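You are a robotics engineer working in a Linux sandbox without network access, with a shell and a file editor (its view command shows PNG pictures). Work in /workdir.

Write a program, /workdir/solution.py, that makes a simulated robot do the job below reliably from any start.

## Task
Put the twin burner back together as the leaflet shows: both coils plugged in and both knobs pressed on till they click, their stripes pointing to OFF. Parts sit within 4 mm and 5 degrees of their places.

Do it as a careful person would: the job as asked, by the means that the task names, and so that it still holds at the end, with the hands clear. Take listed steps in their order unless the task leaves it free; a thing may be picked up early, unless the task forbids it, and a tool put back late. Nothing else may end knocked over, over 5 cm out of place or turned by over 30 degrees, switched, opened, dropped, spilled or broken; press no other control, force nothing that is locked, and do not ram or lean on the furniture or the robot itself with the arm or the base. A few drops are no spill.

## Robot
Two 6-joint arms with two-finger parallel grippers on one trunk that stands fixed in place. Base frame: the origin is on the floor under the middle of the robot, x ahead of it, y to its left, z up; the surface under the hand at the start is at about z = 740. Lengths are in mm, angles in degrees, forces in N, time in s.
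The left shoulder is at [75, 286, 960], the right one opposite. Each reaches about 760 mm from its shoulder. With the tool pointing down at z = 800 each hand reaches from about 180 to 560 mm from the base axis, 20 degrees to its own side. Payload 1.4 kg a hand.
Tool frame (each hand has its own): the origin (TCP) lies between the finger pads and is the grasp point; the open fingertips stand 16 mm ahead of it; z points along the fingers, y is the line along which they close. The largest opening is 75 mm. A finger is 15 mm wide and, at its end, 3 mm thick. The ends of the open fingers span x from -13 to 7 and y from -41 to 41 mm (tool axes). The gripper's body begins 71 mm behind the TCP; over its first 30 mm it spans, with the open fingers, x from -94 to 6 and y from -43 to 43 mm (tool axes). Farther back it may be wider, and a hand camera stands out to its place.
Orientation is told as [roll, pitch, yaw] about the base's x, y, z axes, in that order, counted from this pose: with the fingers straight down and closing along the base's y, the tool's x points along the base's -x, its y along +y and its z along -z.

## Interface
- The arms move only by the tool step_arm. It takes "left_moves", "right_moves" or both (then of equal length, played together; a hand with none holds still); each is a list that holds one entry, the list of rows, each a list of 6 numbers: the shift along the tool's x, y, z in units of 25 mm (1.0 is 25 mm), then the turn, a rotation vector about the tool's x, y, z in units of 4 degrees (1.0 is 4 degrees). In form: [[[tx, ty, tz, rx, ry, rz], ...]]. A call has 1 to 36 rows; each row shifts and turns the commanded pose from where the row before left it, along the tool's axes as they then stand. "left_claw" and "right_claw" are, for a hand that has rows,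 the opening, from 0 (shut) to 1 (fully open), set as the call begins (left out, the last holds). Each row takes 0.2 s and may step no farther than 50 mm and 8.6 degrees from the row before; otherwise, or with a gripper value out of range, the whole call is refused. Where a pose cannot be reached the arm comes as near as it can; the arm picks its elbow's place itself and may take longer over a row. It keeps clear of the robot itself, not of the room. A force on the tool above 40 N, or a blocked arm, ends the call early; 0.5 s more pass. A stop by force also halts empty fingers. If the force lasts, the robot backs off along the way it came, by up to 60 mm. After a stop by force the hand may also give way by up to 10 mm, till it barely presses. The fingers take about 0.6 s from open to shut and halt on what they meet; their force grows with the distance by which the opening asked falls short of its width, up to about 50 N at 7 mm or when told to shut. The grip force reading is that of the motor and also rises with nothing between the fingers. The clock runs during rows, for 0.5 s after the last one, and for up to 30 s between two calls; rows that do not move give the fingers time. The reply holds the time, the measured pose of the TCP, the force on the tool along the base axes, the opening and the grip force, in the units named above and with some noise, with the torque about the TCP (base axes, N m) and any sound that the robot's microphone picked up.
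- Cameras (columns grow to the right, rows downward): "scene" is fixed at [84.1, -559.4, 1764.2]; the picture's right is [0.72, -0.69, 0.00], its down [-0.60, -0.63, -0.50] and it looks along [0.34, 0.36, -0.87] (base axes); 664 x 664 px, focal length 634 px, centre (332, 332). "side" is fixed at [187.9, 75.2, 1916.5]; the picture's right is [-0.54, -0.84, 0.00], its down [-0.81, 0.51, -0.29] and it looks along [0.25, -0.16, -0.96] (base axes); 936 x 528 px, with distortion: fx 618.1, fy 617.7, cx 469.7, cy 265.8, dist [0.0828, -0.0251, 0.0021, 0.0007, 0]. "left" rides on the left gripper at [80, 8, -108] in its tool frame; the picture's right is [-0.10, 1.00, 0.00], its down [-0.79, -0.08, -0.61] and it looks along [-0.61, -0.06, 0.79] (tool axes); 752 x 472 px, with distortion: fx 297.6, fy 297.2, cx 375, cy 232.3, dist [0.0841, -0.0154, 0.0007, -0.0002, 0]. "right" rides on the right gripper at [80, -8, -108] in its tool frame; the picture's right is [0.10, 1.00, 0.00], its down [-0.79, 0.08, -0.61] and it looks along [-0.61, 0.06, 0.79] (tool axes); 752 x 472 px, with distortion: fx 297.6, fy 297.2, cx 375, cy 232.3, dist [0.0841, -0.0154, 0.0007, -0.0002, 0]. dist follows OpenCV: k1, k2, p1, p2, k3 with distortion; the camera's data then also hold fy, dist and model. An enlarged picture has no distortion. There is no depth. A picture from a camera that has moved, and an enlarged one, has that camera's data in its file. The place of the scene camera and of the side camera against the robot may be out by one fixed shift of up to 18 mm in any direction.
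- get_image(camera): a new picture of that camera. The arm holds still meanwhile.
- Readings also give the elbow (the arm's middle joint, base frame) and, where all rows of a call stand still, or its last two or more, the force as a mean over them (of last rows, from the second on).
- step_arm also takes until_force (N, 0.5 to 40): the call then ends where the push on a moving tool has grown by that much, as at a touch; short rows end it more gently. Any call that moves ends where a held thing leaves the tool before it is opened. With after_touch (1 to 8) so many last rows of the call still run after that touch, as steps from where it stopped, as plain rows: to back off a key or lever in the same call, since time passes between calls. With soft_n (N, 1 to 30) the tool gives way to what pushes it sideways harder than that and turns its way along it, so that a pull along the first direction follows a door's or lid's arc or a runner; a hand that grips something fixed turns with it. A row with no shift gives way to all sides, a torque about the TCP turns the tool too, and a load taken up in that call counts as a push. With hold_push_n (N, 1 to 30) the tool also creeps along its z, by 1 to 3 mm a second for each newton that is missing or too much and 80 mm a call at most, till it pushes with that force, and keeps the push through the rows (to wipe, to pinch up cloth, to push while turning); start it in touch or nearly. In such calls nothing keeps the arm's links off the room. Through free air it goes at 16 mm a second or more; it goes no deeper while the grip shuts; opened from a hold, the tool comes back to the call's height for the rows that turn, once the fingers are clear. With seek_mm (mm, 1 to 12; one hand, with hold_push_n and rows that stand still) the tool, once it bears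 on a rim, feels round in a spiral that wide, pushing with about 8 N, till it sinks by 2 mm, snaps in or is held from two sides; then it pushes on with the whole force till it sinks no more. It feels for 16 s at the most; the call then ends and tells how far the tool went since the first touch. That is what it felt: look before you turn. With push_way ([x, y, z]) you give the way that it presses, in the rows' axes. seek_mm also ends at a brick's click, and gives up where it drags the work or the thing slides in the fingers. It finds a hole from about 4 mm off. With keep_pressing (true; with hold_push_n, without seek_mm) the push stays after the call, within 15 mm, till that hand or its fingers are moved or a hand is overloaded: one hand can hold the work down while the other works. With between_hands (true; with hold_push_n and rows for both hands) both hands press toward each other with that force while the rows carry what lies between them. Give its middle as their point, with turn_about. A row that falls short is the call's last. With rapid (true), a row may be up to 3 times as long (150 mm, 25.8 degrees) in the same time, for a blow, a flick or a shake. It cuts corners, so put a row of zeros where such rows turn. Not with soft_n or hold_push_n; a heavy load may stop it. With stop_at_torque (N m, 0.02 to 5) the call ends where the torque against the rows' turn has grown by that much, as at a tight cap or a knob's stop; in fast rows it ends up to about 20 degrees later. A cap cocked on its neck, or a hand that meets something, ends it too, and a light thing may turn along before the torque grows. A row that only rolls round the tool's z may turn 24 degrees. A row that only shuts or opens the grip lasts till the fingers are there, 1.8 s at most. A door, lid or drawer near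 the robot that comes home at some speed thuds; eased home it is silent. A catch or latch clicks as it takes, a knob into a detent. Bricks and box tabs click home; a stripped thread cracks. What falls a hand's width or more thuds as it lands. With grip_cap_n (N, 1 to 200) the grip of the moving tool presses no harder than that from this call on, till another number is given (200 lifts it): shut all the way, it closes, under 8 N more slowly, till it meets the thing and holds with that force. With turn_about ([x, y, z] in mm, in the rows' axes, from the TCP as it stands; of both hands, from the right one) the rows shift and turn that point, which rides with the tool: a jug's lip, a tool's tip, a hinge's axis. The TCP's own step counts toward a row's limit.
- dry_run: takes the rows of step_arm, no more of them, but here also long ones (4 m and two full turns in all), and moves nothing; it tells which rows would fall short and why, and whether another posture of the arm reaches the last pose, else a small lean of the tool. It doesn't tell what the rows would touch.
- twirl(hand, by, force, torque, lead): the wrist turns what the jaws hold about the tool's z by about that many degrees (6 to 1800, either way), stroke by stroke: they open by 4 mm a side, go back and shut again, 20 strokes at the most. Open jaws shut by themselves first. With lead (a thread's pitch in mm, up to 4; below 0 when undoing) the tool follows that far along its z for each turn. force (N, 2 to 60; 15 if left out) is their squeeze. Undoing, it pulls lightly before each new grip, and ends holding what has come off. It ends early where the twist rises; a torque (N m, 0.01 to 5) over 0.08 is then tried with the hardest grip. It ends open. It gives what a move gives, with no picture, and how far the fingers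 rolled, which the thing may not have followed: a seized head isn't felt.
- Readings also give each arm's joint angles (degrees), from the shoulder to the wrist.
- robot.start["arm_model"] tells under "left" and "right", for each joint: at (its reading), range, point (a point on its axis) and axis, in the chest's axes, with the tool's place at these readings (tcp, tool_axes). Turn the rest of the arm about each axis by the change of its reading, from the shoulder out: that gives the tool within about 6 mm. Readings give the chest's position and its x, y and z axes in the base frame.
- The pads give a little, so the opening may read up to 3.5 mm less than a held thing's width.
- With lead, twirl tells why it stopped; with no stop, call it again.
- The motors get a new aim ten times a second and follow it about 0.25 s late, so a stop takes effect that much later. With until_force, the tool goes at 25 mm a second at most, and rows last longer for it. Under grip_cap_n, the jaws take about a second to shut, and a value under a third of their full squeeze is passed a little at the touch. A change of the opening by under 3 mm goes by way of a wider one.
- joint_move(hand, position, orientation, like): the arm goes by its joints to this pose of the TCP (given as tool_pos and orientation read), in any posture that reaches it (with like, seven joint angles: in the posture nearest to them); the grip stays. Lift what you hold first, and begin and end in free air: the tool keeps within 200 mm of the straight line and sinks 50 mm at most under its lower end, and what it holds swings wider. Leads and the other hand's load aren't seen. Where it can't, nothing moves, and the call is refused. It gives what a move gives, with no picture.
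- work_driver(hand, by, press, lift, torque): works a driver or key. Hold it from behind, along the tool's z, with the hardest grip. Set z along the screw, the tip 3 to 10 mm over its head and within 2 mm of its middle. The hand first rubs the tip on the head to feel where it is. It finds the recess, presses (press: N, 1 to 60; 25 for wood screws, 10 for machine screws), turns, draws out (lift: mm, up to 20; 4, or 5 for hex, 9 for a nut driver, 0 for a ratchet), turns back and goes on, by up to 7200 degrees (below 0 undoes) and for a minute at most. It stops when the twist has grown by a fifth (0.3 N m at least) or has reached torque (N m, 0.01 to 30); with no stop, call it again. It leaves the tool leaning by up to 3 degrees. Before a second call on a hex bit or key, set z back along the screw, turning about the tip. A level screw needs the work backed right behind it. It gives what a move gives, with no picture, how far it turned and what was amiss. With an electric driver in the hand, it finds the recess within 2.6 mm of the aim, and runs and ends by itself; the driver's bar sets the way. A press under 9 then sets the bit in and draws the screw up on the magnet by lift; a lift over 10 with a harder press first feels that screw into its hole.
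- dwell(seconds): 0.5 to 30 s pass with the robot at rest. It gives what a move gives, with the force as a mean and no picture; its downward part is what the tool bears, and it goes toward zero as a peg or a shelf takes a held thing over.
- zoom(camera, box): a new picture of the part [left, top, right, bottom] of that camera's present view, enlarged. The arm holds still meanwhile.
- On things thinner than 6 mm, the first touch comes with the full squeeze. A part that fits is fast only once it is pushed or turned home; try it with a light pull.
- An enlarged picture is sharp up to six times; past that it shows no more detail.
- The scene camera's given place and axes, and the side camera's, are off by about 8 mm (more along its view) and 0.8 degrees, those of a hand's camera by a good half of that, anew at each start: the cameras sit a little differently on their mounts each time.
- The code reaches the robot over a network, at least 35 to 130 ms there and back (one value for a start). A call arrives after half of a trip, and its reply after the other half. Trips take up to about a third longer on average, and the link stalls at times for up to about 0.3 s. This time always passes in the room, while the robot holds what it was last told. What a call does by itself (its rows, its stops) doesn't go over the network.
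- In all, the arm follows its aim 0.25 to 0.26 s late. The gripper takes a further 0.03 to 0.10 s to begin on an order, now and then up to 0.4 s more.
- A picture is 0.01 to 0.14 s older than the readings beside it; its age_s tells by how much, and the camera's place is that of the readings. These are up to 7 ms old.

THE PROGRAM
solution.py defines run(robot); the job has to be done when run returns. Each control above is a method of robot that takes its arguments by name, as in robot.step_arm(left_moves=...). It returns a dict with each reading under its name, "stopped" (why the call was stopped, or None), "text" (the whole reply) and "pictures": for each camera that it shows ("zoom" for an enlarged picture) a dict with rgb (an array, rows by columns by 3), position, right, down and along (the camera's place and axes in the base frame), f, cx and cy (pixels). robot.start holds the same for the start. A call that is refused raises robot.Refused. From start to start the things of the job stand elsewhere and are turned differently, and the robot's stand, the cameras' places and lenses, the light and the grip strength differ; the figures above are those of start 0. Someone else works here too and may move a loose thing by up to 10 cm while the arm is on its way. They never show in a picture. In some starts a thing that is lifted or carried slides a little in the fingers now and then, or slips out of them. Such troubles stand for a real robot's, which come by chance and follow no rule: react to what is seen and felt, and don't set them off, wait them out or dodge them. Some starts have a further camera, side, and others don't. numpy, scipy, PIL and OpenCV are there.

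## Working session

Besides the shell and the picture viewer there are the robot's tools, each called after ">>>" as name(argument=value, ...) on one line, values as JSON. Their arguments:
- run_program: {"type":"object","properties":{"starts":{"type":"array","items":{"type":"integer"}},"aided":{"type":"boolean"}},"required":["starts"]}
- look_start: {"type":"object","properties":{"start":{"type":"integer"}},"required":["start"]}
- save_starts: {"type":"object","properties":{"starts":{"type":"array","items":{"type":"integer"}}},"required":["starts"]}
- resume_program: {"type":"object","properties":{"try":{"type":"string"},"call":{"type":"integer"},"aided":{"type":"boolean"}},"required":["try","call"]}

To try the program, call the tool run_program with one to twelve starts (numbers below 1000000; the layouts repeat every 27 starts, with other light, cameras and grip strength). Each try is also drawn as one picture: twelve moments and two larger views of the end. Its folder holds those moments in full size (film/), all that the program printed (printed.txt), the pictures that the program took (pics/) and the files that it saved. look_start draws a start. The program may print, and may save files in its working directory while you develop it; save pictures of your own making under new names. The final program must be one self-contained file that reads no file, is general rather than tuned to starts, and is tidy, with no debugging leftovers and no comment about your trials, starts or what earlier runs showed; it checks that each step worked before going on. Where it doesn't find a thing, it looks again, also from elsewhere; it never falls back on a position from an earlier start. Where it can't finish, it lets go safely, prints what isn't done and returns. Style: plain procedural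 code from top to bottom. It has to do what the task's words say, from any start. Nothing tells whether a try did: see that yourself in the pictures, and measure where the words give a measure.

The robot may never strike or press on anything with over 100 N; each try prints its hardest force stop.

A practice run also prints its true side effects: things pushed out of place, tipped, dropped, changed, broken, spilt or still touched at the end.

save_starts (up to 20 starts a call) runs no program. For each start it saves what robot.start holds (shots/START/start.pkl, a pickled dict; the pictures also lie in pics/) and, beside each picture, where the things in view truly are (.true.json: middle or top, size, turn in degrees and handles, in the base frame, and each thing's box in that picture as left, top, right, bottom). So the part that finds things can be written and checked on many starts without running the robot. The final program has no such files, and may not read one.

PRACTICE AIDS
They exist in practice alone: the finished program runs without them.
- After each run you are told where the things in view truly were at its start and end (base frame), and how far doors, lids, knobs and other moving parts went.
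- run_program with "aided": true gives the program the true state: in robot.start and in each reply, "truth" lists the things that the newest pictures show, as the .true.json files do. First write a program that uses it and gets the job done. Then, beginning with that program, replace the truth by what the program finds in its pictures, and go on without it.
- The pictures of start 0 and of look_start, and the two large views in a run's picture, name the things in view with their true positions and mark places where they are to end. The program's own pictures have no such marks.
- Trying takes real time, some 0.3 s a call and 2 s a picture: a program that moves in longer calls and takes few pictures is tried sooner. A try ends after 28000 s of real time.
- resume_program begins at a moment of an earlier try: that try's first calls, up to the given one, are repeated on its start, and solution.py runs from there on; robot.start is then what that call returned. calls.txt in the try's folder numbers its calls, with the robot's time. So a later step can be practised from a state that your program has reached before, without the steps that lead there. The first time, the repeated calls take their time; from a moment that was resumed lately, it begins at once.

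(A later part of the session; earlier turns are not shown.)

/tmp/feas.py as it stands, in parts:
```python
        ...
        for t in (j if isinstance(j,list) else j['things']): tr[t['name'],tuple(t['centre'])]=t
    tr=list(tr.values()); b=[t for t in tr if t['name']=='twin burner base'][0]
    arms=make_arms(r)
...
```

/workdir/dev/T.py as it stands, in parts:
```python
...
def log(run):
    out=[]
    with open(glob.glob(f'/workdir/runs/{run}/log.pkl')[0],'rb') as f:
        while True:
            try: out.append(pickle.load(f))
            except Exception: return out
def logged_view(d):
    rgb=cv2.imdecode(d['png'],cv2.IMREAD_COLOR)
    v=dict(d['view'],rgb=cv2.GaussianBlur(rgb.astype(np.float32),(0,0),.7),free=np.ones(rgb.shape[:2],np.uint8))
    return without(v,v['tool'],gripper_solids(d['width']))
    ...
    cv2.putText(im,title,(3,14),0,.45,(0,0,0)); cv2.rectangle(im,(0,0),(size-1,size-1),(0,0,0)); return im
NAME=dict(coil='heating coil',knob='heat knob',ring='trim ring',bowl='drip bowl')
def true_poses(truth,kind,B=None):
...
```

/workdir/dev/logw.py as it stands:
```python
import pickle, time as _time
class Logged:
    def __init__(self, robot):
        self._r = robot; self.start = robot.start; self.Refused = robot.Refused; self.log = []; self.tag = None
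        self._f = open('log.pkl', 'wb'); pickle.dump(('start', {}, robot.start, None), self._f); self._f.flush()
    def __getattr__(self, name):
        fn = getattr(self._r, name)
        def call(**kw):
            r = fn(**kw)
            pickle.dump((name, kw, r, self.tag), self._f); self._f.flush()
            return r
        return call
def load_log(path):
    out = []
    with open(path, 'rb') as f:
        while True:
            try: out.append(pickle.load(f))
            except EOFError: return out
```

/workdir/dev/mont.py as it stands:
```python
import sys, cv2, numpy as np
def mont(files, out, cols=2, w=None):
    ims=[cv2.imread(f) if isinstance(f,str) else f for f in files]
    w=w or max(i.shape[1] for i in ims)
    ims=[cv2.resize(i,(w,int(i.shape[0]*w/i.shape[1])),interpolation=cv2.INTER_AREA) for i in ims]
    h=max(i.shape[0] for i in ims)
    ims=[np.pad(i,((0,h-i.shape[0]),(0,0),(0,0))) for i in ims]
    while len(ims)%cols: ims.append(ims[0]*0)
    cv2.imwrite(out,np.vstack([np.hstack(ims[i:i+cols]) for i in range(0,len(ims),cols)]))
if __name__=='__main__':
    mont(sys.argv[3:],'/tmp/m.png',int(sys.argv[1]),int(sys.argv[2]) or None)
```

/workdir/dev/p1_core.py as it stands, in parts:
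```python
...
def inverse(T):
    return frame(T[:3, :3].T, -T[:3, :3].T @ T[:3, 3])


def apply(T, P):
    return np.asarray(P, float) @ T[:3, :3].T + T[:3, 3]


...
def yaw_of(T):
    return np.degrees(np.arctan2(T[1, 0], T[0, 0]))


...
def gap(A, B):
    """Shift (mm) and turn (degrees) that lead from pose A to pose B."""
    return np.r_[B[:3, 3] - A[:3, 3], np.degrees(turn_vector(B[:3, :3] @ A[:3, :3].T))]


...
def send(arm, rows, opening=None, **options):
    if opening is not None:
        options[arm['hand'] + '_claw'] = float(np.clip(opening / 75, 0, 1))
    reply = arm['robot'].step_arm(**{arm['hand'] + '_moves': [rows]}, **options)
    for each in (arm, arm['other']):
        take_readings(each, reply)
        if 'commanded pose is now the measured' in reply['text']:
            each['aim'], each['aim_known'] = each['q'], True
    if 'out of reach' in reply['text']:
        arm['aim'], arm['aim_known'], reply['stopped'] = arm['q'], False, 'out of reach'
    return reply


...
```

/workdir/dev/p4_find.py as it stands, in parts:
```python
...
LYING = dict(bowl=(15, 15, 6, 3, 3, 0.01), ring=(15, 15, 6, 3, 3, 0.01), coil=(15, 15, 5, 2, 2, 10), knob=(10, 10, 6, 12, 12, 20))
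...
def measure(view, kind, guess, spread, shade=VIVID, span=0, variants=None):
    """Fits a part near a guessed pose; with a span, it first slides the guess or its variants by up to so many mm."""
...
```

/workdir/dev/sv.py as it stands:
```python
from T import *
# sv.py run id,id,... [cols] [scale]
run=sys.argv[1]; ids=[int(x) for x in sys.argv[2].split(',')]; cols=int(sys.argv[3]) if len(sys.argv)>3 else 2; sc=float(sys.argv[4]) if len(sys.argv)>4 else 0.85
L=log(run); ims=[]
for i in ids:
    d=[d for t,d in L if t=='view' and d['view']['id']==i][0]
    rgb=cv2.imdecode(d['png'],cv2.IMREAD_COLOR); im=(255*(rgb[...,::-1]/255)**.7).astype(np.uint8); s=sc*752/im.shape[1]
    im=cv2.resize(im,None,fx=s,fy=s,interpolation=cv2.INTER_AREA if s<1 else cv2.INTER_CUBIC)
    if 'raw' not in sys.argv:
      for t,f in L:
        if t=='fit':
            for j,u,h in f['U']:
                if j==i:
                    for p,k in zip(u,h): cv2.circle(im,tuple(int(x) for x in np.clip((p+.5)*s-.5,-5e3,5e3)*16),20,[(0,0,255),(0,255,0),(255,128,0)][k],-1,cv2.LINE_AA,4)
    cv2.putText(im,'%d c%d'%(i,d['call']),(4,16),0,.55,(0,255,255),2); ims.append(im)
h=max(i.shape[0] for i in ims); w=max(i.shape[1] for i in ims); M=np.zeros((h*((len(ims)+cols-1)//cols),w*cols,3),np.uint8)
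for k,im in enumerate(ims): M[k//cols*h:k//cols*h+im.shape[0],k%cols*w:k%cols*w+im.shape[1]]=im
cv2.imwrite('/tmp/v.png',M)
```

```bash
cd /workdir; dev/py - <<'E'
from T import *
for run,a,b in (('010_start0',88,99),('010_start9',89,97)):
    print(run)
    for tag,d in log(run):
        if a<=d['call']<=b and tag=='play':
            print('       my q',np.degrees(d['q']).round(1),'aim',np.degrees(d['aim']).round(1))
        if a<=d['call']<=b and tag=='call' and d['name']=='step_arm':
            r=d['reply']; print(d['call'],r['left_joint angles'],r['left_tool_pos'],r['left_orientation'],r.get('left_mean force'))
L=log('010_start4')
for tag,d in L:
    if tag=='call' and 174<=d['call']<=184 and d['name']=='step_arm': print(d['call'],d['reply']['text'][:900].replace('\n',' | ')); 
E
```

```text
010_start0
88 [6.3, 64.6, 0.0, 34.2, 80.1, 90.1, 7.6] [527.2, 242.6, 853.9] [-0.1, -1.1, 1.4] None
       my q [ 6.3 64.5 34.3 80.  90.1  7.7] aim [ 6.3 66.7 30.6 82.6 91.1  8.1]
89 [5.9, 70.7, 0.0, 29.3, 77.4, 89.8, 7.5] [545.1, 243.1, 821.9] [-0.6, -2.7, 1.6] [-14.71, 0.7, -0.63]
       my q [ 5.9 70.4 29.9 77.  89.8  7.5] aim [ 5.4 72.7 26.8 77.5 88.8  6.7]
91 [5.9, 78.4, 0.0, 21.6, 78.1, 89.6, 7.4] [551.1, 242.2, 787.5] [-0.6, -1.8, 1.5] [-3.37, -0.46, 0.89]
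       my q [ 5.9 78.3 21.9 77.9 89.6  7.4] aim [ 5.4 80.8 18.5 79.9 88.5  6.7]
93 [6.3, 86.3, 0.0, 13.2, 80.3, 89.8, 7.7] [548.9, 239.4, 755.6] [-0.3, -0.2, 1.4] [-1.14, 0.73, 0.51]
       my q [ 6.3 85.2 18.  79.2 89.7  7.7] aim [ 6.6 82.3 18.7 76.1 90.9  8.2]
94 [6.3, 83.2, 0.0, 16.8, 81.5, 90.1, 7.9] [540.6, 241.3, 768.8] [0.3, 1.4, 1.5] [0.44, 0.76, -1.42]
       my q [ 6.3 82.8 18.  81.1 90.1  7.8] aim [ 6.6 82.3 18.3 81.6 91.2  8.2]
95 [6.3, 84.6, 0.0, 14.3, 79.2, 90.2, 7.9] [554.9, 239.3, 764.8] [-0.1, -1.9, 1.5] [1.1, 0.95, -0.69]
       my q [ 6.4 83.7 18.  78.3 90.2  7.9] aim [ 6.6 82.3 18.3 76.2 91.2  8.2]
96 [6.3, 79.6, 0.0, 24.7, 75.6, 90.2, 7.6] [545.2, 240.7, 764.7] [0.2, -0.1, 1.3] [6.27, -0.06, 0.67]
       my q [ 6.4 79.9 24.2 75.8 90.2  7.7] aim [ 6.6 82.3 18.3 79.9 91.2  6.6]
98 [6.4, 79.0, 0.0, 24.3, 75.9, 90.2, 7.5] [548.0, 240.3, 771.7] [0.1, -0.9, 1.2] [-10.24, 1.53, 0.02]
99 [6.4, 74.2, 0.0, 33.6, 71.7, 90.2, 7.5] [540.6, 241.1, 773.1] [0.1, -0.5, 1.1] [17.22, -1.73, -3.23]
       my q [ 6.4 74.3 33.4 71.8 90.2  7.5] aim [ 6.6 71.7 34.  71.1 91.2  6.6]
010_start9
89 [1.9, 61.7, 0.0, 39.9, 81.4, 90.2, -12.7] [509.1, 295.1, 856.9] [-0.5, 3.0, -14.7] None
       my q [  1.9  61.8  39.8  81.5  90.2 -12.8] aim [  2.2  63.4  38.1  83.1  91.3 -14.1]
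90 [1.6, 65.4, 0.0, 38.6, 77.5, 90.0, -13.3] [523.3, 297.0, 829.3] [-0.3, 1.5, -14.9] [-1.69, -1.05, 2.48]
       my q [  1.6  65.5  38.5  77.5  90.  -13.3] aim [  1.2  68.4  36.2  77.8  89.4 -14.1]
92 [1.6, 73.7, 0.0, 30.8, 78.6, 89.8, -13.3] [529.7, 296.4, 792.7] [-0.9, 3.1, -14.9] [-4.07, -0.53, 2.23]
       my q [  1.6  74.   30.4  78.9  89.8 -13.3] aim [  1.1  75.8  31.2  78.7  89.  -14.1]
94 [1.6, 76.8, 0.0, 31.2, 77.4, 89.7, -13.3] [523.1, 296.7, 766.1] [-1.5, 5.3, -14.9] [-2.0, -0.66, 4.86]
       my q [  1.6  77.   30.9  77.6  89.8 -13.3] aim [  1.1  78.1  32.9  75.2  88.6 -14.1]
95 [1.5, 79.2, 0.0, 26.9, 79.8, 89.5, -13.3] [524.1, 296.5, 764.6] [-1.8, 5.6, -14.9] [-4.85, -0.41, 2.26]
       my q [  1.5  79.1  27.   79.7  89.5 -13.3] aim [  1.1  78.1  29.4  75.2  88.4 -14.5]
96 [1.5, 80.3, 0.0, 24.4, 80.7, 89.4, -13.0] [527.4, 296.1, 765.2] [-1.7, 5.1, -14.5] [1.07, -0.53, 0.31]
       my q [  1.5  80.5  24.1  80.8  89.5 -12.9] aim [  1.1  78.1  26.6  78.   88.4 -12. ]
97 [1.5, 80.7, 0.0, 22.7, 80.7, 89.4, -12.6] [532.5, 295.7, 767.4] [-1.5, 3.9, -14.1] [9.6, -0.77, -2.86]
       my q [  1.5  80.7  22.9  80.6  89.4 -12.6] aim [  1.1  78.1  24.6  79.1  88.4 -11.8]
175 t: 272.6 | left_tool_pos: [333.7, 157.6, 824.3] | left_orientation: [0.3, -17.4, 1.5] | left_ft_force: [-2.7, 0.4, 5.4] | left_mean force: [-4.08, 0.37, 4.99] | left_moment: [-0.08, 0.16, 0.05] | left_width: 25.3 | left_grip_force: 51.1 | left_joint angles: [28.3, 13.1, 0.0, 127.0, 24.9, 98.8, 28.7] | left_elbow: [130.7, 258.9, 1215.4] | right_tool_pos: [277.7, -407.5, 965.4] | right_orientation: [-2.2, 2.7, -15.9] | right_ft_force: [4.5, -1.2, 0.7] | right_mean force: [4.93, -1.4, 0.84] | right_moment: [-0.11, -0.07, -0.06] | right_width: 28.7 | right_grip_force: 0.1 | right_joint angles: [-23.2, 5.3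, 0.0, 102.9, 74.2, 92.5, -7.3] | right_elbow: [100.0, -317.6, 1220.3] | left joints allow a turn about the tool's z of: [150.0, -90.0] | chest position: [-0.2, -0.0, 960.0] | chest axes: [[1.0, 0.0, 0.0001], [0.0, 1.0, 0.0], [-0.0001, 0.0, 1.0]]
176 t: 273.8 | left_tool_pos: [334.0, 157.5, 824.4] | left_orientation: [0.2, -17.4, 1.7] | left_ft_force: [-2.8, -0.5, 6.9] | left_mean force: [-3.8, 0.3, 6.11] | left_moment: [0.0, 0.19, -0.16] | left_width: 25.3 | left_grip_force: 50.7 | left_joint angles: [28.3, 13.1, 0.0, 127.0, 24.8, 98.8, 28.9] | left_elbow: [130.7, 258.9, 1215.4] | right_tool_pos: [277.5, -407.4, 965.2] | right_orientation: [-2.2, 2.7, -15.9] | right_ft_force: [4.1, -0.9, -0.2] | right_mean force: [4.48, -1.12, 0.46] | right_moment: [-0.11, -0.05, -0.03] | right_width: 28.7 | right_grip_force: 0.1 | right_joint angles: [-23.2, 5.3, 0.0, 102.9, 74.2, 92.5, -7.3] | right_elbow: [100.0, -317.6, 1220.3] | left joints allow a turn about the tool's z of: [160.0, -90.0] | chest position: [-0.2, -0.0, 960.0] | chest axes: [[1.0, 0.0, 0.0001], [0.0, 1.0, 0.0], [-0.0001, 0.0, 1.0]]
179 t: 276.2 | left_tool_pos: [343.0, 156.9, 824.8] | left_orientation: [0.2, -17.8, 1.6] | left_ft_force: [-7.8, 1.9, 1.7] | left_mean force: [-8.36, 2.66, 1.82] | left_moment: [-0.06, 0.22, 0.07] | left_width: 25.3 | left_grip_force: 51.3 | left_joint angles: [27.7, 14.4, 0.0, 125.3, 24.8, 98.8, 28.1] | left_elbow: [137.6, 260.8, 1217.1] | right_tool_pos: [277.4, -407.4, 965.3] | right_orientation: [-2.2, 2.8, -15.9] | right_ft_force: [3.4, -0.8, 1.0] | right_mean force: [4.48, -1.08, 0.42] | right_moment: [-0.11, -0.05, -0.08] | right_width: 28.7 | right_grip_force: 0.1 | right_joint angles: [-23.2, 5.3, 0.0, 102.9, 74.2, 92.5, -7.3] | right_elbow: [100.0, -317.6, 1220.3] | left joints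 allow a turn about the tool's z of: [150.0, -90.0] | chest position: [-0.1, -0.0, 960.0] | chest axes: [[1.0, 0.0, 0.0], [0.0, 1.0, 0.0], [0.0, 0.0, 1.0]]
180 t: 277.4 | left_tool_pos: [347.2, 158.1, 824.4] | left_orientation: [0.1, -18.2, 1.5] | left_ft_force: [-8.6, 2.9, 2.2] | left_mean force: [-8.23, 1.9, 2.17] | left_moment: [-0.04, 0.24, 0.06] | left_width: 25.3 | left_grip_force: 50.0 | left_joint angles: [27.3, 14.7, 0.0, 125.0, 24.2, 98.8, 27.6] | left_elbow: [136.9, 259.7, 1213.0] | right_tool_pos: [277.3, -407.3, 965.3] | right_orientation: [-2.2, 2.8, -15.9] | right_ft_force: [4.3, -1.3, 0.0] | right_mean force: [4.16, -1.34, 0.3] | right_moment: [-0.07, -0.08, -0.08] | right_width: 28.7 | right_grip_force: 0.1 | right_joint angles: [-23.2, 5.3, 0.0, 102.9, 74.2, 92.5, -7.3] | right_elbow: [99.5, -316.1, 1221.4] | left joints allow a turn about the tool's z of: [150.0, -90.0] | chest position: [-0.1, -0.0, 960.0] | chest axes: [[1.0, 0.0, 0.0], [0.0, 1.0, 0.0], [0.0, 0.0, 1.0]]
181 t: 278.7 | left_tool_pos: [349.4, 158.5, 824.7] | left_orientation: [0.3, -17.5, 1.6] | left_ft_force: [-11.0, 3.1, 3.9] | left_mean force: [-11.67, 3.81, 3.92] | left_moment: [-0.24, -0.29, 0.08] | left_width: 25.3 | left_grip_force: 50.7 | left_joint angles: [26.9, 15.5, 0.0, 123.8, 25.3, 98.5, 27.3] | left_elbow: [143.9, 259.7, 1212.7] | right_tool_pos: [277.3, -407.3, 965.3] | right_orientation: [-2.2, 2.8, -15.9] | right_ft_force: [3.6, -0.7, 0.5] | right_mean force: [4.35, -1.18, 0.05] | right_moment: [-0.11, -0.05, -0.05] | right_width: 28.7 | right_grip_force: 0.1 | right_joint angles: [-23.2, 5.3, 0.0, 102.9, 74.2, 92.5, -7.3] | right_elbow: [99.5, -316.1, 1221.4] | left joints allow a turn about the tool's z of: [150.0, -90.0] | chest position: [-0.2, -0.0, 960.0] | chest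 axes: [[1.0, 0.0, 0.0002], [0.0, 1.0, 0.0], [-0.0002, 0.0, 1.0]] | heard: snap
182 t: 279.9 | left_tool_pos: [349.6, 158.6, 824.7] | left_orientation: [0.3, -17.3, 1.6] | left_ft_force: [-12.3, 2.9, 4.9] | left_mean force: [-12.55, 3.63, 5.37] | left_moment: [-0.18, -0.35, 0.11] | left_width: 25.3 | left_grip_force: 50.9 | left_joint angles: [26.8, 15.7, 0.0, 123.4, 25.7, 98.4, 27.3] | left_elbow: [140.7, 258.3, 1214.1] | right_tool_pos: [277.2, -407.3, 965.3] | right_orientation: [-2.2, 2.8, -15.9] | right_ft_force: [4.1, -1.2, -0.7] | right_mean force: [4.09, -0.93, 0.5] | right_moment: [-0.07, -0.05, -0.09] | right_width: 28.7 | right_grip_force: 0.1 | right_joint angles: [-23.2, 5.3, 0.0, 102.9, 74.2, 92.5, -7.3] | right_elbow: [99.5, -316.1, 1221.4] | left joints allow a turn about the tool's z of: [150.0, -90.0] | chest position: [-0.3, -0.0, 960.0] | chest axes: [[1.0, 0.0, 0.0002], [0.0, 1.0, 0.0], [-0.0002, 0.0, 1.0]]
183 t: 281.1 | left_tool_pos: [349.9, 158.7, 824.6] | left_orientation: [0.4, -16.8, 1.6] | left_ft_force: [-14.1, 3.0, 6.8] | left_mean force: [-13.17, 2.97, 6.87] | left_moment: [-0.08, -0.34, 0.14] | left_width: 25.3 | left_grip_force: 51.3 | left_joint angles: [26.7, 16.1, 0.0, 122.9, 26.3, 98.3, 27.3] | left_elbow: [141.6, 259.9, 1214.4] | right_tool_pos: [277.2, -407.3, 965.3] | right_orientation: [-2.2, 2.8, -15.9] | right_ft_force: [4.4, -0.2, 0.6] | right_mean force: [4.15, -1.08, 0.28] | right_moment: [-0.11, -0.03, -0.09] | right_width: 28.7 | right_grip_force: 0.0 | right_joint angles: [-23.2, 5.3, 0.0, 102.9, 74.3, 92.5, -7.3] | right_elbow: [99.5, -316.1, 1221.4] | left joints allow a turn about the tool's z of: [150.0, -90.0] | chest position: [-0.3, -0.0, 960.0] | chest axes: [[1.0, 0.0, 0.0002], [0.0, 1.0, 0.0], [-0.0002, 0.0, 1.0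]]
184 t: 282.4 | left_tool_pos: [350.3, 158.7, 824.5] | left_orientation: [0.5, -16.6, 1.6] | left_ft_force: [-13.5, 3.2, 7.1] | left_mean force: [-13.7, 2.76, 7.75] | left_moment: [-0.1, -0.29, 0.18] | left_width: 25.3 | left_grip_force: 51.5 | left_joint angles: [26.6, 16.3, 0.0, 122.7, 26.5, 98.2, 27.3] | left_elbow: [144.8, 260.0, 1211.6] | right_tool_pos: [277.1, -407.3, 965.3] | right_orientation: [-2.2, 2.8, -15.9] | right_ft_force: [3.8, -1.4, 0.0] | right_mean force: [4.03, -1.09, 0.13] | right_moment: [-0.09, -0.04, -0.05] | right_width: 28.7 | right_grip_force: 0.0 | right_joint angles: [-23.2, 5.3, 0.0, 102.9, 74.3, 92.5, -7.3] | right_elbow: [99.5, -316.1, 1221.4] | left joints allow a turn about the tool's z of: [150.0, -90.0] | chest position: [-0.3, -0.0, 960.0] | chest axes: [[1.0, 0.0, 0.0003], [0.0, 1.0, 0.0], [-0.0003, 0.0, 1.0]]
```

```bash
cd /workdir; dev/py dev/tl.py 010_start4 160 240 | grep -v "genexpr" | cut -c1-190 | awk 'NR<40 || NR>85'
```

```text
160   view 60 l f298
160     fit track_base 0.96 162 [360.8  67.8 797.8] yaw 1.5 tilt 0.3 d [ 0.2 -0.9 -0.4  0.1  0.  -0. ]
161 259 play glide l [327.1 168.5 827. ] err [-2.   2.  -0.8  0.1  0.5  0.1]
162 260 play settle l [327.2 168.6 827. ] err [-2.9  1.3 -0.3  0.2  0.7  0.3]
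163 261 play settle l [327.3 168.3 827. ] err [-2.9  1.  -0.3  0.4  0.7  0.2]
164 263 play settle l [327.6 168.6 827. ] err [-2.7  1.8 -0.3  0.3  0.6 -0.1]
165 264 play settle l [330.7 166.8 827.1] err [ 0.3 -0.4 -0.2  0.1 -0.  -0.3]
166 265 play settle l [330.8 166.8 826.8] err [ 0.1  0.3 -0.2  0.1 -0.1 -0.4]
167   view 61 l f298
168   view 62 l f1494
168     fit line_up 0.79 223 [340.5 168.  807.4] yaw 1.3 tilt 0.1 d [ 0.6 -0.1 -0.2 -0.2  0.5  0.1]
168     fit track_base 0.91 179 [362.3  69.5 797.6] yaw 1.8 tilt 0.4 d [ 1.5  1.7 -0.2  0.  -0.   0.4]
168 MSG off [-18.6  -1.5   1.   -0.3   0.2  -0.5] tip [-18.5  -2.6   0.7]
169 267 play glide l [331.6 167.1 827. ] err [-0.6 -1.1  0.8 -0.3  0.1 -0.2]
170 268 play settle l [331.6 167.2 826.9] err [ 0.7 -1.3 -0.  -0.3 -0.  -0.1]
171 270 play settle l [332.  167.6 827.1] err [ 0.4  1.2  0.1  0.5  0.  -0.3]
172 271 play settle l [332.6 167.8 826.9] err [ 0.6 -0.1 -0.2  0.   0.  -0.1]
173   view 63 l f298
174   view 64 l f1502
174     fit line_up 0.76 216 [342.5 169.3 807.5] yaw 1.9 tilt 0.4 d [ 0.1  0.   0.  -0.1  0.1  0.1]
174     fit track_base 0.87 174 [362.1  69.9 797.6] yaw 1.7 tilt 0.4 d [-0.2  0.4 -0.1  0.1  0.  -0.1]
174 MSG off [-16.6  -0.7   1.   -0.    0.3   0.2] tip [-16.6  -0.4   0.5]
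175 273 play glide l [333.1 167.9 826.6] err [-1.  -0.7  0.5 -0.   0.2 -0. ]
176 274 play settle l [333.4 167.8 826.7] err [ 0.3  0.3  0.1  0.1  0.  -0.3]
177   view 65 l f298
178   view 66 l f1496
178     fit line_up 0.76 215 [343.  169.3 807.1] yaw 1.9 tilt 0.3 d [-0.3 -0.  -0.1  0.   0.   0. ]
178     fit track_base 0.86 173 [362.6  69.8 797.4] yaw 1.9 tilt 0.4 d [ 0.5 -0.1 -0.2 -0.1 -0.   0.2]
178 MSG off [-16.3  -0.7   1.   -0.    0.2  -0. ] tip [-16.2  -0.7   0.6]
179 276 play glide l [342.3 167.5 827. ] err [ 2.7 -1.2  1.3 -0.  -0.2 -0.1]
179 MSG push [-7.3 -1.3  1.4 -0.  -0.2 -0.1] trail [-0.6  0.9 -1.  -3.3  1.  -0.8] [-8.4  2.7  1.8]
180 MSG push [-3.  -0.2  1.  -0.1 -0.5 -0.2] trail [-0.6  1.4 -1.5 -2.7  0.9 -0.6] [-8.2  1.9  2.2]
181 MSG push [-1.1  0.2  1.2  0.1  0.2 -0.1] trail [-0.7  1.7 -1.6 -3.3  0.9 -0.6] [-11.7   3.8   3.9]
182 MSG push [-0.9  0.3  1.2  0.1  0.4 -0.1] trail [-0.9  2.2 -2.  -3.8  1.  -0.8] [-12.6   3.6   5.4]
183 MSG push [-0.8  0.4  1.   0.1  0.9 -0.1] trail [-1.   2.4 -1.9 -4.8  1.2 -0.9] [-13.2   3.    6.9]
184 MSG push [-0.4  0.4  0.9  0.2  1.1 -0. ] trail [-1.1  2.4 -1.6 -6.1  1.3 -1.1] [-13.7   2.8   7.8]
185   view 67 l f298
186   view 68 l f1500
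186     fit line_up 0.76 219 [358.7 170.7 807.3] yaw 1.8 tilt 0.6 d [-0.  -0.2  0.2  0.1 -0.8 -0.1]
223     {'right_claw': 0.56} w 42.3 F [-5.9, -5.0, 0.7]  []
223 326 play swing r [557.2 -62.1 857.9] err [ 1.1  1.3  4.4 -0.1 -0.4  0.7]
224     {'right_claw': 0.56} w 42.3 F [-9.06, -4.86, 1.18]  []
224 328 play glide r [567.7 -60.3 815.6] err [ 2.6 -1.3  3.9 -0.1 -0.4 -0.3]
225   view 81 r f412
226 330 play glide r [578.3 -55.6 784.9] err [-0.1 -0.1  3.1 -0.1  0.  -0.1]
227   view 82 r f371
228 332 play glide r [579.2 -54.9 764.4] err [ 0.3 -0.1 -1.  -0.1 -0.1  0. ]
229   view 83 r f327
```

```bash
cd /workdir; dev/py dev/tl.py 010_start4 215 240 | cut -c1-190; dev/py dev/sv.py 010_start4 80,81,82,83 2 0.85; dev/py - <<'E'
from T import *
import collections,re
c=collections.Counter()
for run in glob.glob('/workdir/runs/0[01]*'):
    try: L=log(run.split('/')[-1])
    except Exception: continue
    for tag,d in L:
        if tag=='call':
            for m in re.findall(r'heard:.*',d['reply'].get('text','')): c[(run[-10:],m,str(d['reply'].get('heard')))]+=1
print(c)
E
```

```text
215     {'left_claw': 0.5333333333333333} w 40.3 F [4.5, -2.17, -3.39]  []
216 314 play glide l [357.6 163.9 872.5] err [ 7.4 -3.6  8.4 -1.  -2.1 -0. ]
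217   view 77 l f298
217 STATE coil1 [366.56  70.67 796.09] 1.6351335502073026
218 316 play swing l [293.1 403.7 962. ] err [ 3.1  3.7  2.   1.2 -1.4  0.2]
219     {'right_claw': 0.0} w 0.1 F [-12.26, -6.44, -4.82]  []
219 320 play swing r [ 476.7 -103.1  956.6] err [-1.7  0.3  0.2 -0.5  0.7  0.1]
220   view 78 r f298
221   view 79 r f726
221     fit <genexpr> 0.12 31 [535.5 -57.4 754.3] yaw 1.3 tilt 0.7 d [-2.2 -0.6  0.9  0.6 -0.3  1.3]
221     fit <genexpr> 0.12 31 [529.5 -46.6 754.3] yaw -24.6 tilt 0.5 d [-2.1  0.3  1.6  0.1 -0.5 -0.6]
221     fit <genexpr> 0.11 27 [529.1 -63.3 739.7] yaw 32.8 tilt 0.2 d [-0.1 -1.5 -0.1 -0.1 -0.1  0.8]
222   view 80 r f722
222     fit <genexpr> 0.79 272 [584.2 -54.6 748. ] yaw 1.4 tilt 0.6 d [-0.5 -0.6 -0.3 -0.5  0.3  1.4]
222     fit <genexpr> 0.64 219 [586.2 -53.8 745.4] yaw -15.6 tilt 0.5 d [ 1.6  0.3 -2.6 -0.5  0.1  0.4]
222     fit <genexpr> 0.65 223 [584.8 -54.5 747.3] yaw -5.5 tilt 0.9 d [ 0.2 -0.3 -0.7 -0.7 -0.6  2.5]
223     {'right_claw': 0.56} w 42.3 F [-5.9, -5.0, 0.7]  []
223 326 play swing r [557.2 -62.1 857.9] err [ 1.1  1.3  4.4 -0.1 -0.4  0.7]
224     {'right_claw': 0.56} w 42.3 F [-9.06, -4.86, 1.18]  []
224 328 play glide r [567.7 -60.3 815.6] err [ 2.6 -1.3  3.9 -0.1 -0.4 -0.3]
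225   view 81 r f412
225     fit <genexpr> 0.78 242 [588.4 -55.5 749.1] yaw 1.1 tilt 0.6 d [ 2.  -0.  -2.5  0.   0.1 -0.4]
226 330 play glide r [578.3 -55.6 784.9] err [-0.1 -0.1  3.1 -0.1  0.  -0.1]
227   view 82 r f371
227     fit <genexpr> 0.80 227 [588.8 -54.8 746.5] yaw 1.1 tilt 1.1 d [ 0.4  0.7 -2.6  0.   0.6  0.1]
228 332 play glide r [579.2 -54.9 764.4] err [ 0.3 -0.1 -1.  -0.1 -0.1  0. ]
229   view 83 r f327
229     fit <genexpr> 0.22 54 [586.3 -56.6 746. ] yaw 0.6 tilt 1.2 d [-2.5 -1.8 -0.5  0.   0.1 -0.5]Traceback (most recent call last):
  File "<stdin>", line 7, in <module>
ValueError: too many values to unpack (expected 2)
```

View /tmp/v.png

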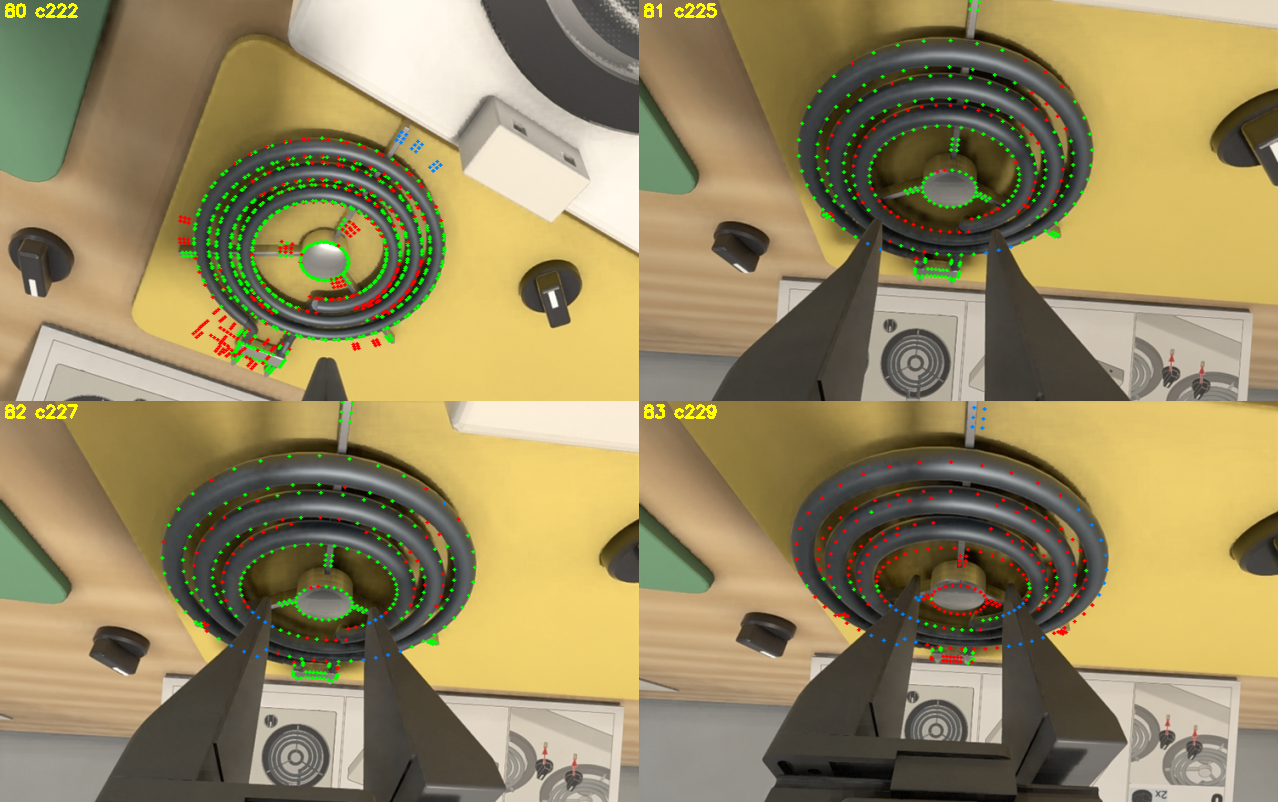

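```bash
cd /workdir; dev/py - <<'E'
from T import *
L=log('010_start4')
V={d['view']['id']:d for t,d in L if t=='view'}
g=[d for t,d in L if t=='fit' and d['call']==227][-1]['result']['pose']
for i in (81,82,83):
    v=logged_view(V[i]); r=measure(v,'coil',g,np.array(LYING['coil']),span=12)
    print(i,r['share'],r['pose'][:3,3],yaw_of(r['pose']),gap(g,r['pose']),np.degrees(v['q']))
    print('   tips in coil frame',apply(inverse(r['pose'])@v['tool'],[[4,0,16],[-9,0,16]]).round(1).tolist())
for t,d in L:
    if t=='play' and 223<=d['call']<=229: print(d['call'],np.degrees(d['q']),np.degrees(d['aim']-d['q']))
    if t=='call' and 223<=d['call']<=229 and d['name']=='step_arm': print(d['reply']['right_mean force'],d['reply']['right_moment'])
print([ (t['name'],t['centre']) for t in V[83]['truth']]); print([ (t['name'],t['centre']) for t in V[81]['truth']])
import collections,re
c=collections.Counter()
for run in glob.glob('/workdir/runs/00[89]*')+glob.glob('/workdir/runs/01*'):
    L=log(run.split('/')[-1])
    for tag,d in L:
        if tag=='call':
            for m in re.findall(r'heard:.*',d['reply'].get('text','')): print(run[-10:],d['call'],m,d['reply'].get('heard'))
E
```

```text
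81 0.7838709677419354 [588.45 -55.49 749.13] 1.0604987498155236 [-0.38 -0.73  2.6   0.   -0.58 -0.08] [ 26.25  69.1   35.15  57.66 102.25  18.96]
   tips in coil frame [[-18.7, -5.2, 49.8], [-6.7, -5.1, 54.7]]
82 0.7950530035335689 [588.83 -54.76 746.48] 1.1455831348511623 [ 0.    0.01 -0.05  0.02  0.06  0.01] [ 26.09  79.66  20.93  61.86 102.02  19.08]
   tips in coil frame [[-8.9, -1.5, 21.1], [3.1, -1.6, 26.1]]
83 0.7660377358490567 [583.9  -57.49 744.94] 1.3171149309102401 [-4.93 -2.73 -1.6   0.03 -0.01  0.18] [ 26.04  83.03  18.    61.23 101.75  18.91]
   tips in coil frame [[-0.6, 2.9, 5.6], [11.4, 2.8, 10.6]]Traceback (most recent call last):
  File "<stdin>", line 11, in <module>
KeyError: 'right_mean force'
```

```bash
cd /workdir; cat /tmp/feas.py; dev/py - <<'E'
from T import *
for run in sorted(glob.glob('/workdir/runs/00[89]*')+glob.glob('/workdir/runs/01*')):
    L=log(run.split('/')[-1]); tr={}
    for t,d in L:
        if t=='view' and d['truth']: last=d['truth']
        if t=='call':
            import re
            for m in re.findall(r'heard:.*',d['reply'].get('text','')): print(run[-10:],d['call'],m,repr(d['reply'].get('heard')))
    b=[t for t in last if t['name']=='twin burner base'][0]
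    print(run[-10:],'base',b['centre'],b['yaw'],[(t['name'][-4:],(np.array(t['centre'])-[b['centre'][0],b['centre'][1],0]).round(1).tolist()) for t in last if t['name'] in('drip bowl','trim ring') and t['centre'][2]>780])
print(last[0])
E
```

```text
from T import *
class R: pass
def lean_of(T): return np.degrees(np.arccos(-T[2,2]))
for s in range(20):
    r=R(); r.start=pickle.load(open(f'/workdir/shots/{s}/start.pkl','rb')); tr={}
    for f in glob.glob(f'/workdir/shots/{s}/pics/*.true.json'):
        j=json.load(open(f))
        for t in (j if isinstance(j,list) else j['things']): tr[t['name'],tuple(t['centre'])]=t
    tr=list(tr.values()); b=[t for t in tr if t['name']=='twin burner base'][0]
    arms=make_arms(r)
    cell=dict(arms=arms,done=set(),clutter=[],base=frame(spin(b['yaw']+90),[b['centre'][0]+1,b['centre'][1],DECK]))
    out='%2d %s'%(s,b['centre'][:2])
    for kind in sys.argv[1:]:
        for P in true_poses(tr,kind):
            side=1 if P[1,3]>b['centre'][1] else -1; txt=' | %s(%d,%d)'%(kind[0],*P[:2,3])
            for arm in sorted(arms,key=lambda a:distance(a,P[:3,3])):
                c=choose_grip(cell,arm,kind,P,kind,seats_for(cell,arm,kind,side))
                if c: txt+=' %s y%.0f l%.0f'%(arm['hand'][0],wrap(yaw_of(c[0])-180),lean_of(c[0])); break
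            else:
                if kind=='knob':
                    for arm in sorted(arms,key=lambda a:distance(a,P[:3,3])):
                        g=next((g for g in grips(arm,P,'skirt') if can_work_at(cell,arm,P@g)),None)
                        if g is not None: txt+=' skirt %s tw%.0f l%.0f'%(arm['hand'][0],wrap(yaw_of(P@g)-180-bearing(arm,P[:3,3])),lean_of(g)); break
                    else: txt+=' NONE r%.0f'%min(distance(a,P[:3,3]) for a in arms)
                else: txt+=' NONE r%.0f'%min(distance(a,P[:3,3]) for a in arms)
            out+=txt
    print(out)
008_start0 base [357.0, -40.0, 775.0] -90.0 [('bowl', [2.0, 110.0, 796.0]), ('bowl', [-2.0, -101.0, 789.0])]
008_start4 base [357.0, 60.0, 775.0] -90.0 [('bowl', [-2.0, 100.0, 789.0]), ('bowl', [-1.0, -101.0, 789.0]), ('ring', [-2.0, 99.0, 802.0])]
008_start9 base [357.0, 10.0, 775.0] -90.0 [('bowl', [-1.0, 101.0, 789.0]), ('bowl', [0.0, -100.0, 789.0])]
009_start0 base [357.0, -40.0, 775.0] -90.0 [('bowl', [0.0, 99.0, 789.0])]
009_start4 base [357.0, 60.0, 775.0] -90.0 []
009_start9 base [357.0, 10.0, 775.0] -90.0 [('bowl', [-54.0, 346.0, 783.0])]
010_start0 base [357.0, -40.0, 775.0] -90.0 [('bowl', [-2.0, 101.0, 789.0]), ('bowl', [-1.0, -101.0, 789.0])]
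010_start4 181 heard: snap 'snap'
010_start4 base [357.0, 60.0, 775.0] -90.0 [('bowl', [-1.0, 101.0, 789.0]), ('ring', [1.0, 101.0, 802.0]), ('bowl', [-1.0, -99.0, 789.0]), ('ring', [1.0, -101.0, 804.0])]
010_start9 base [357.0, 10.0, 775.0] -90.0 [('bowl', [-1.0, 101.0, 789.0]), ('bowl', [-1.0, -100.0, 789.0])]
{'name': 'twin burner base', 'centre': [357.0, 10.0, 775.0], 'size': [390.0, 244.0, 70.0], 'yaw': -90.0, 'tilt': 0, 'foot_top_z': [740.0, 810.0]}
```

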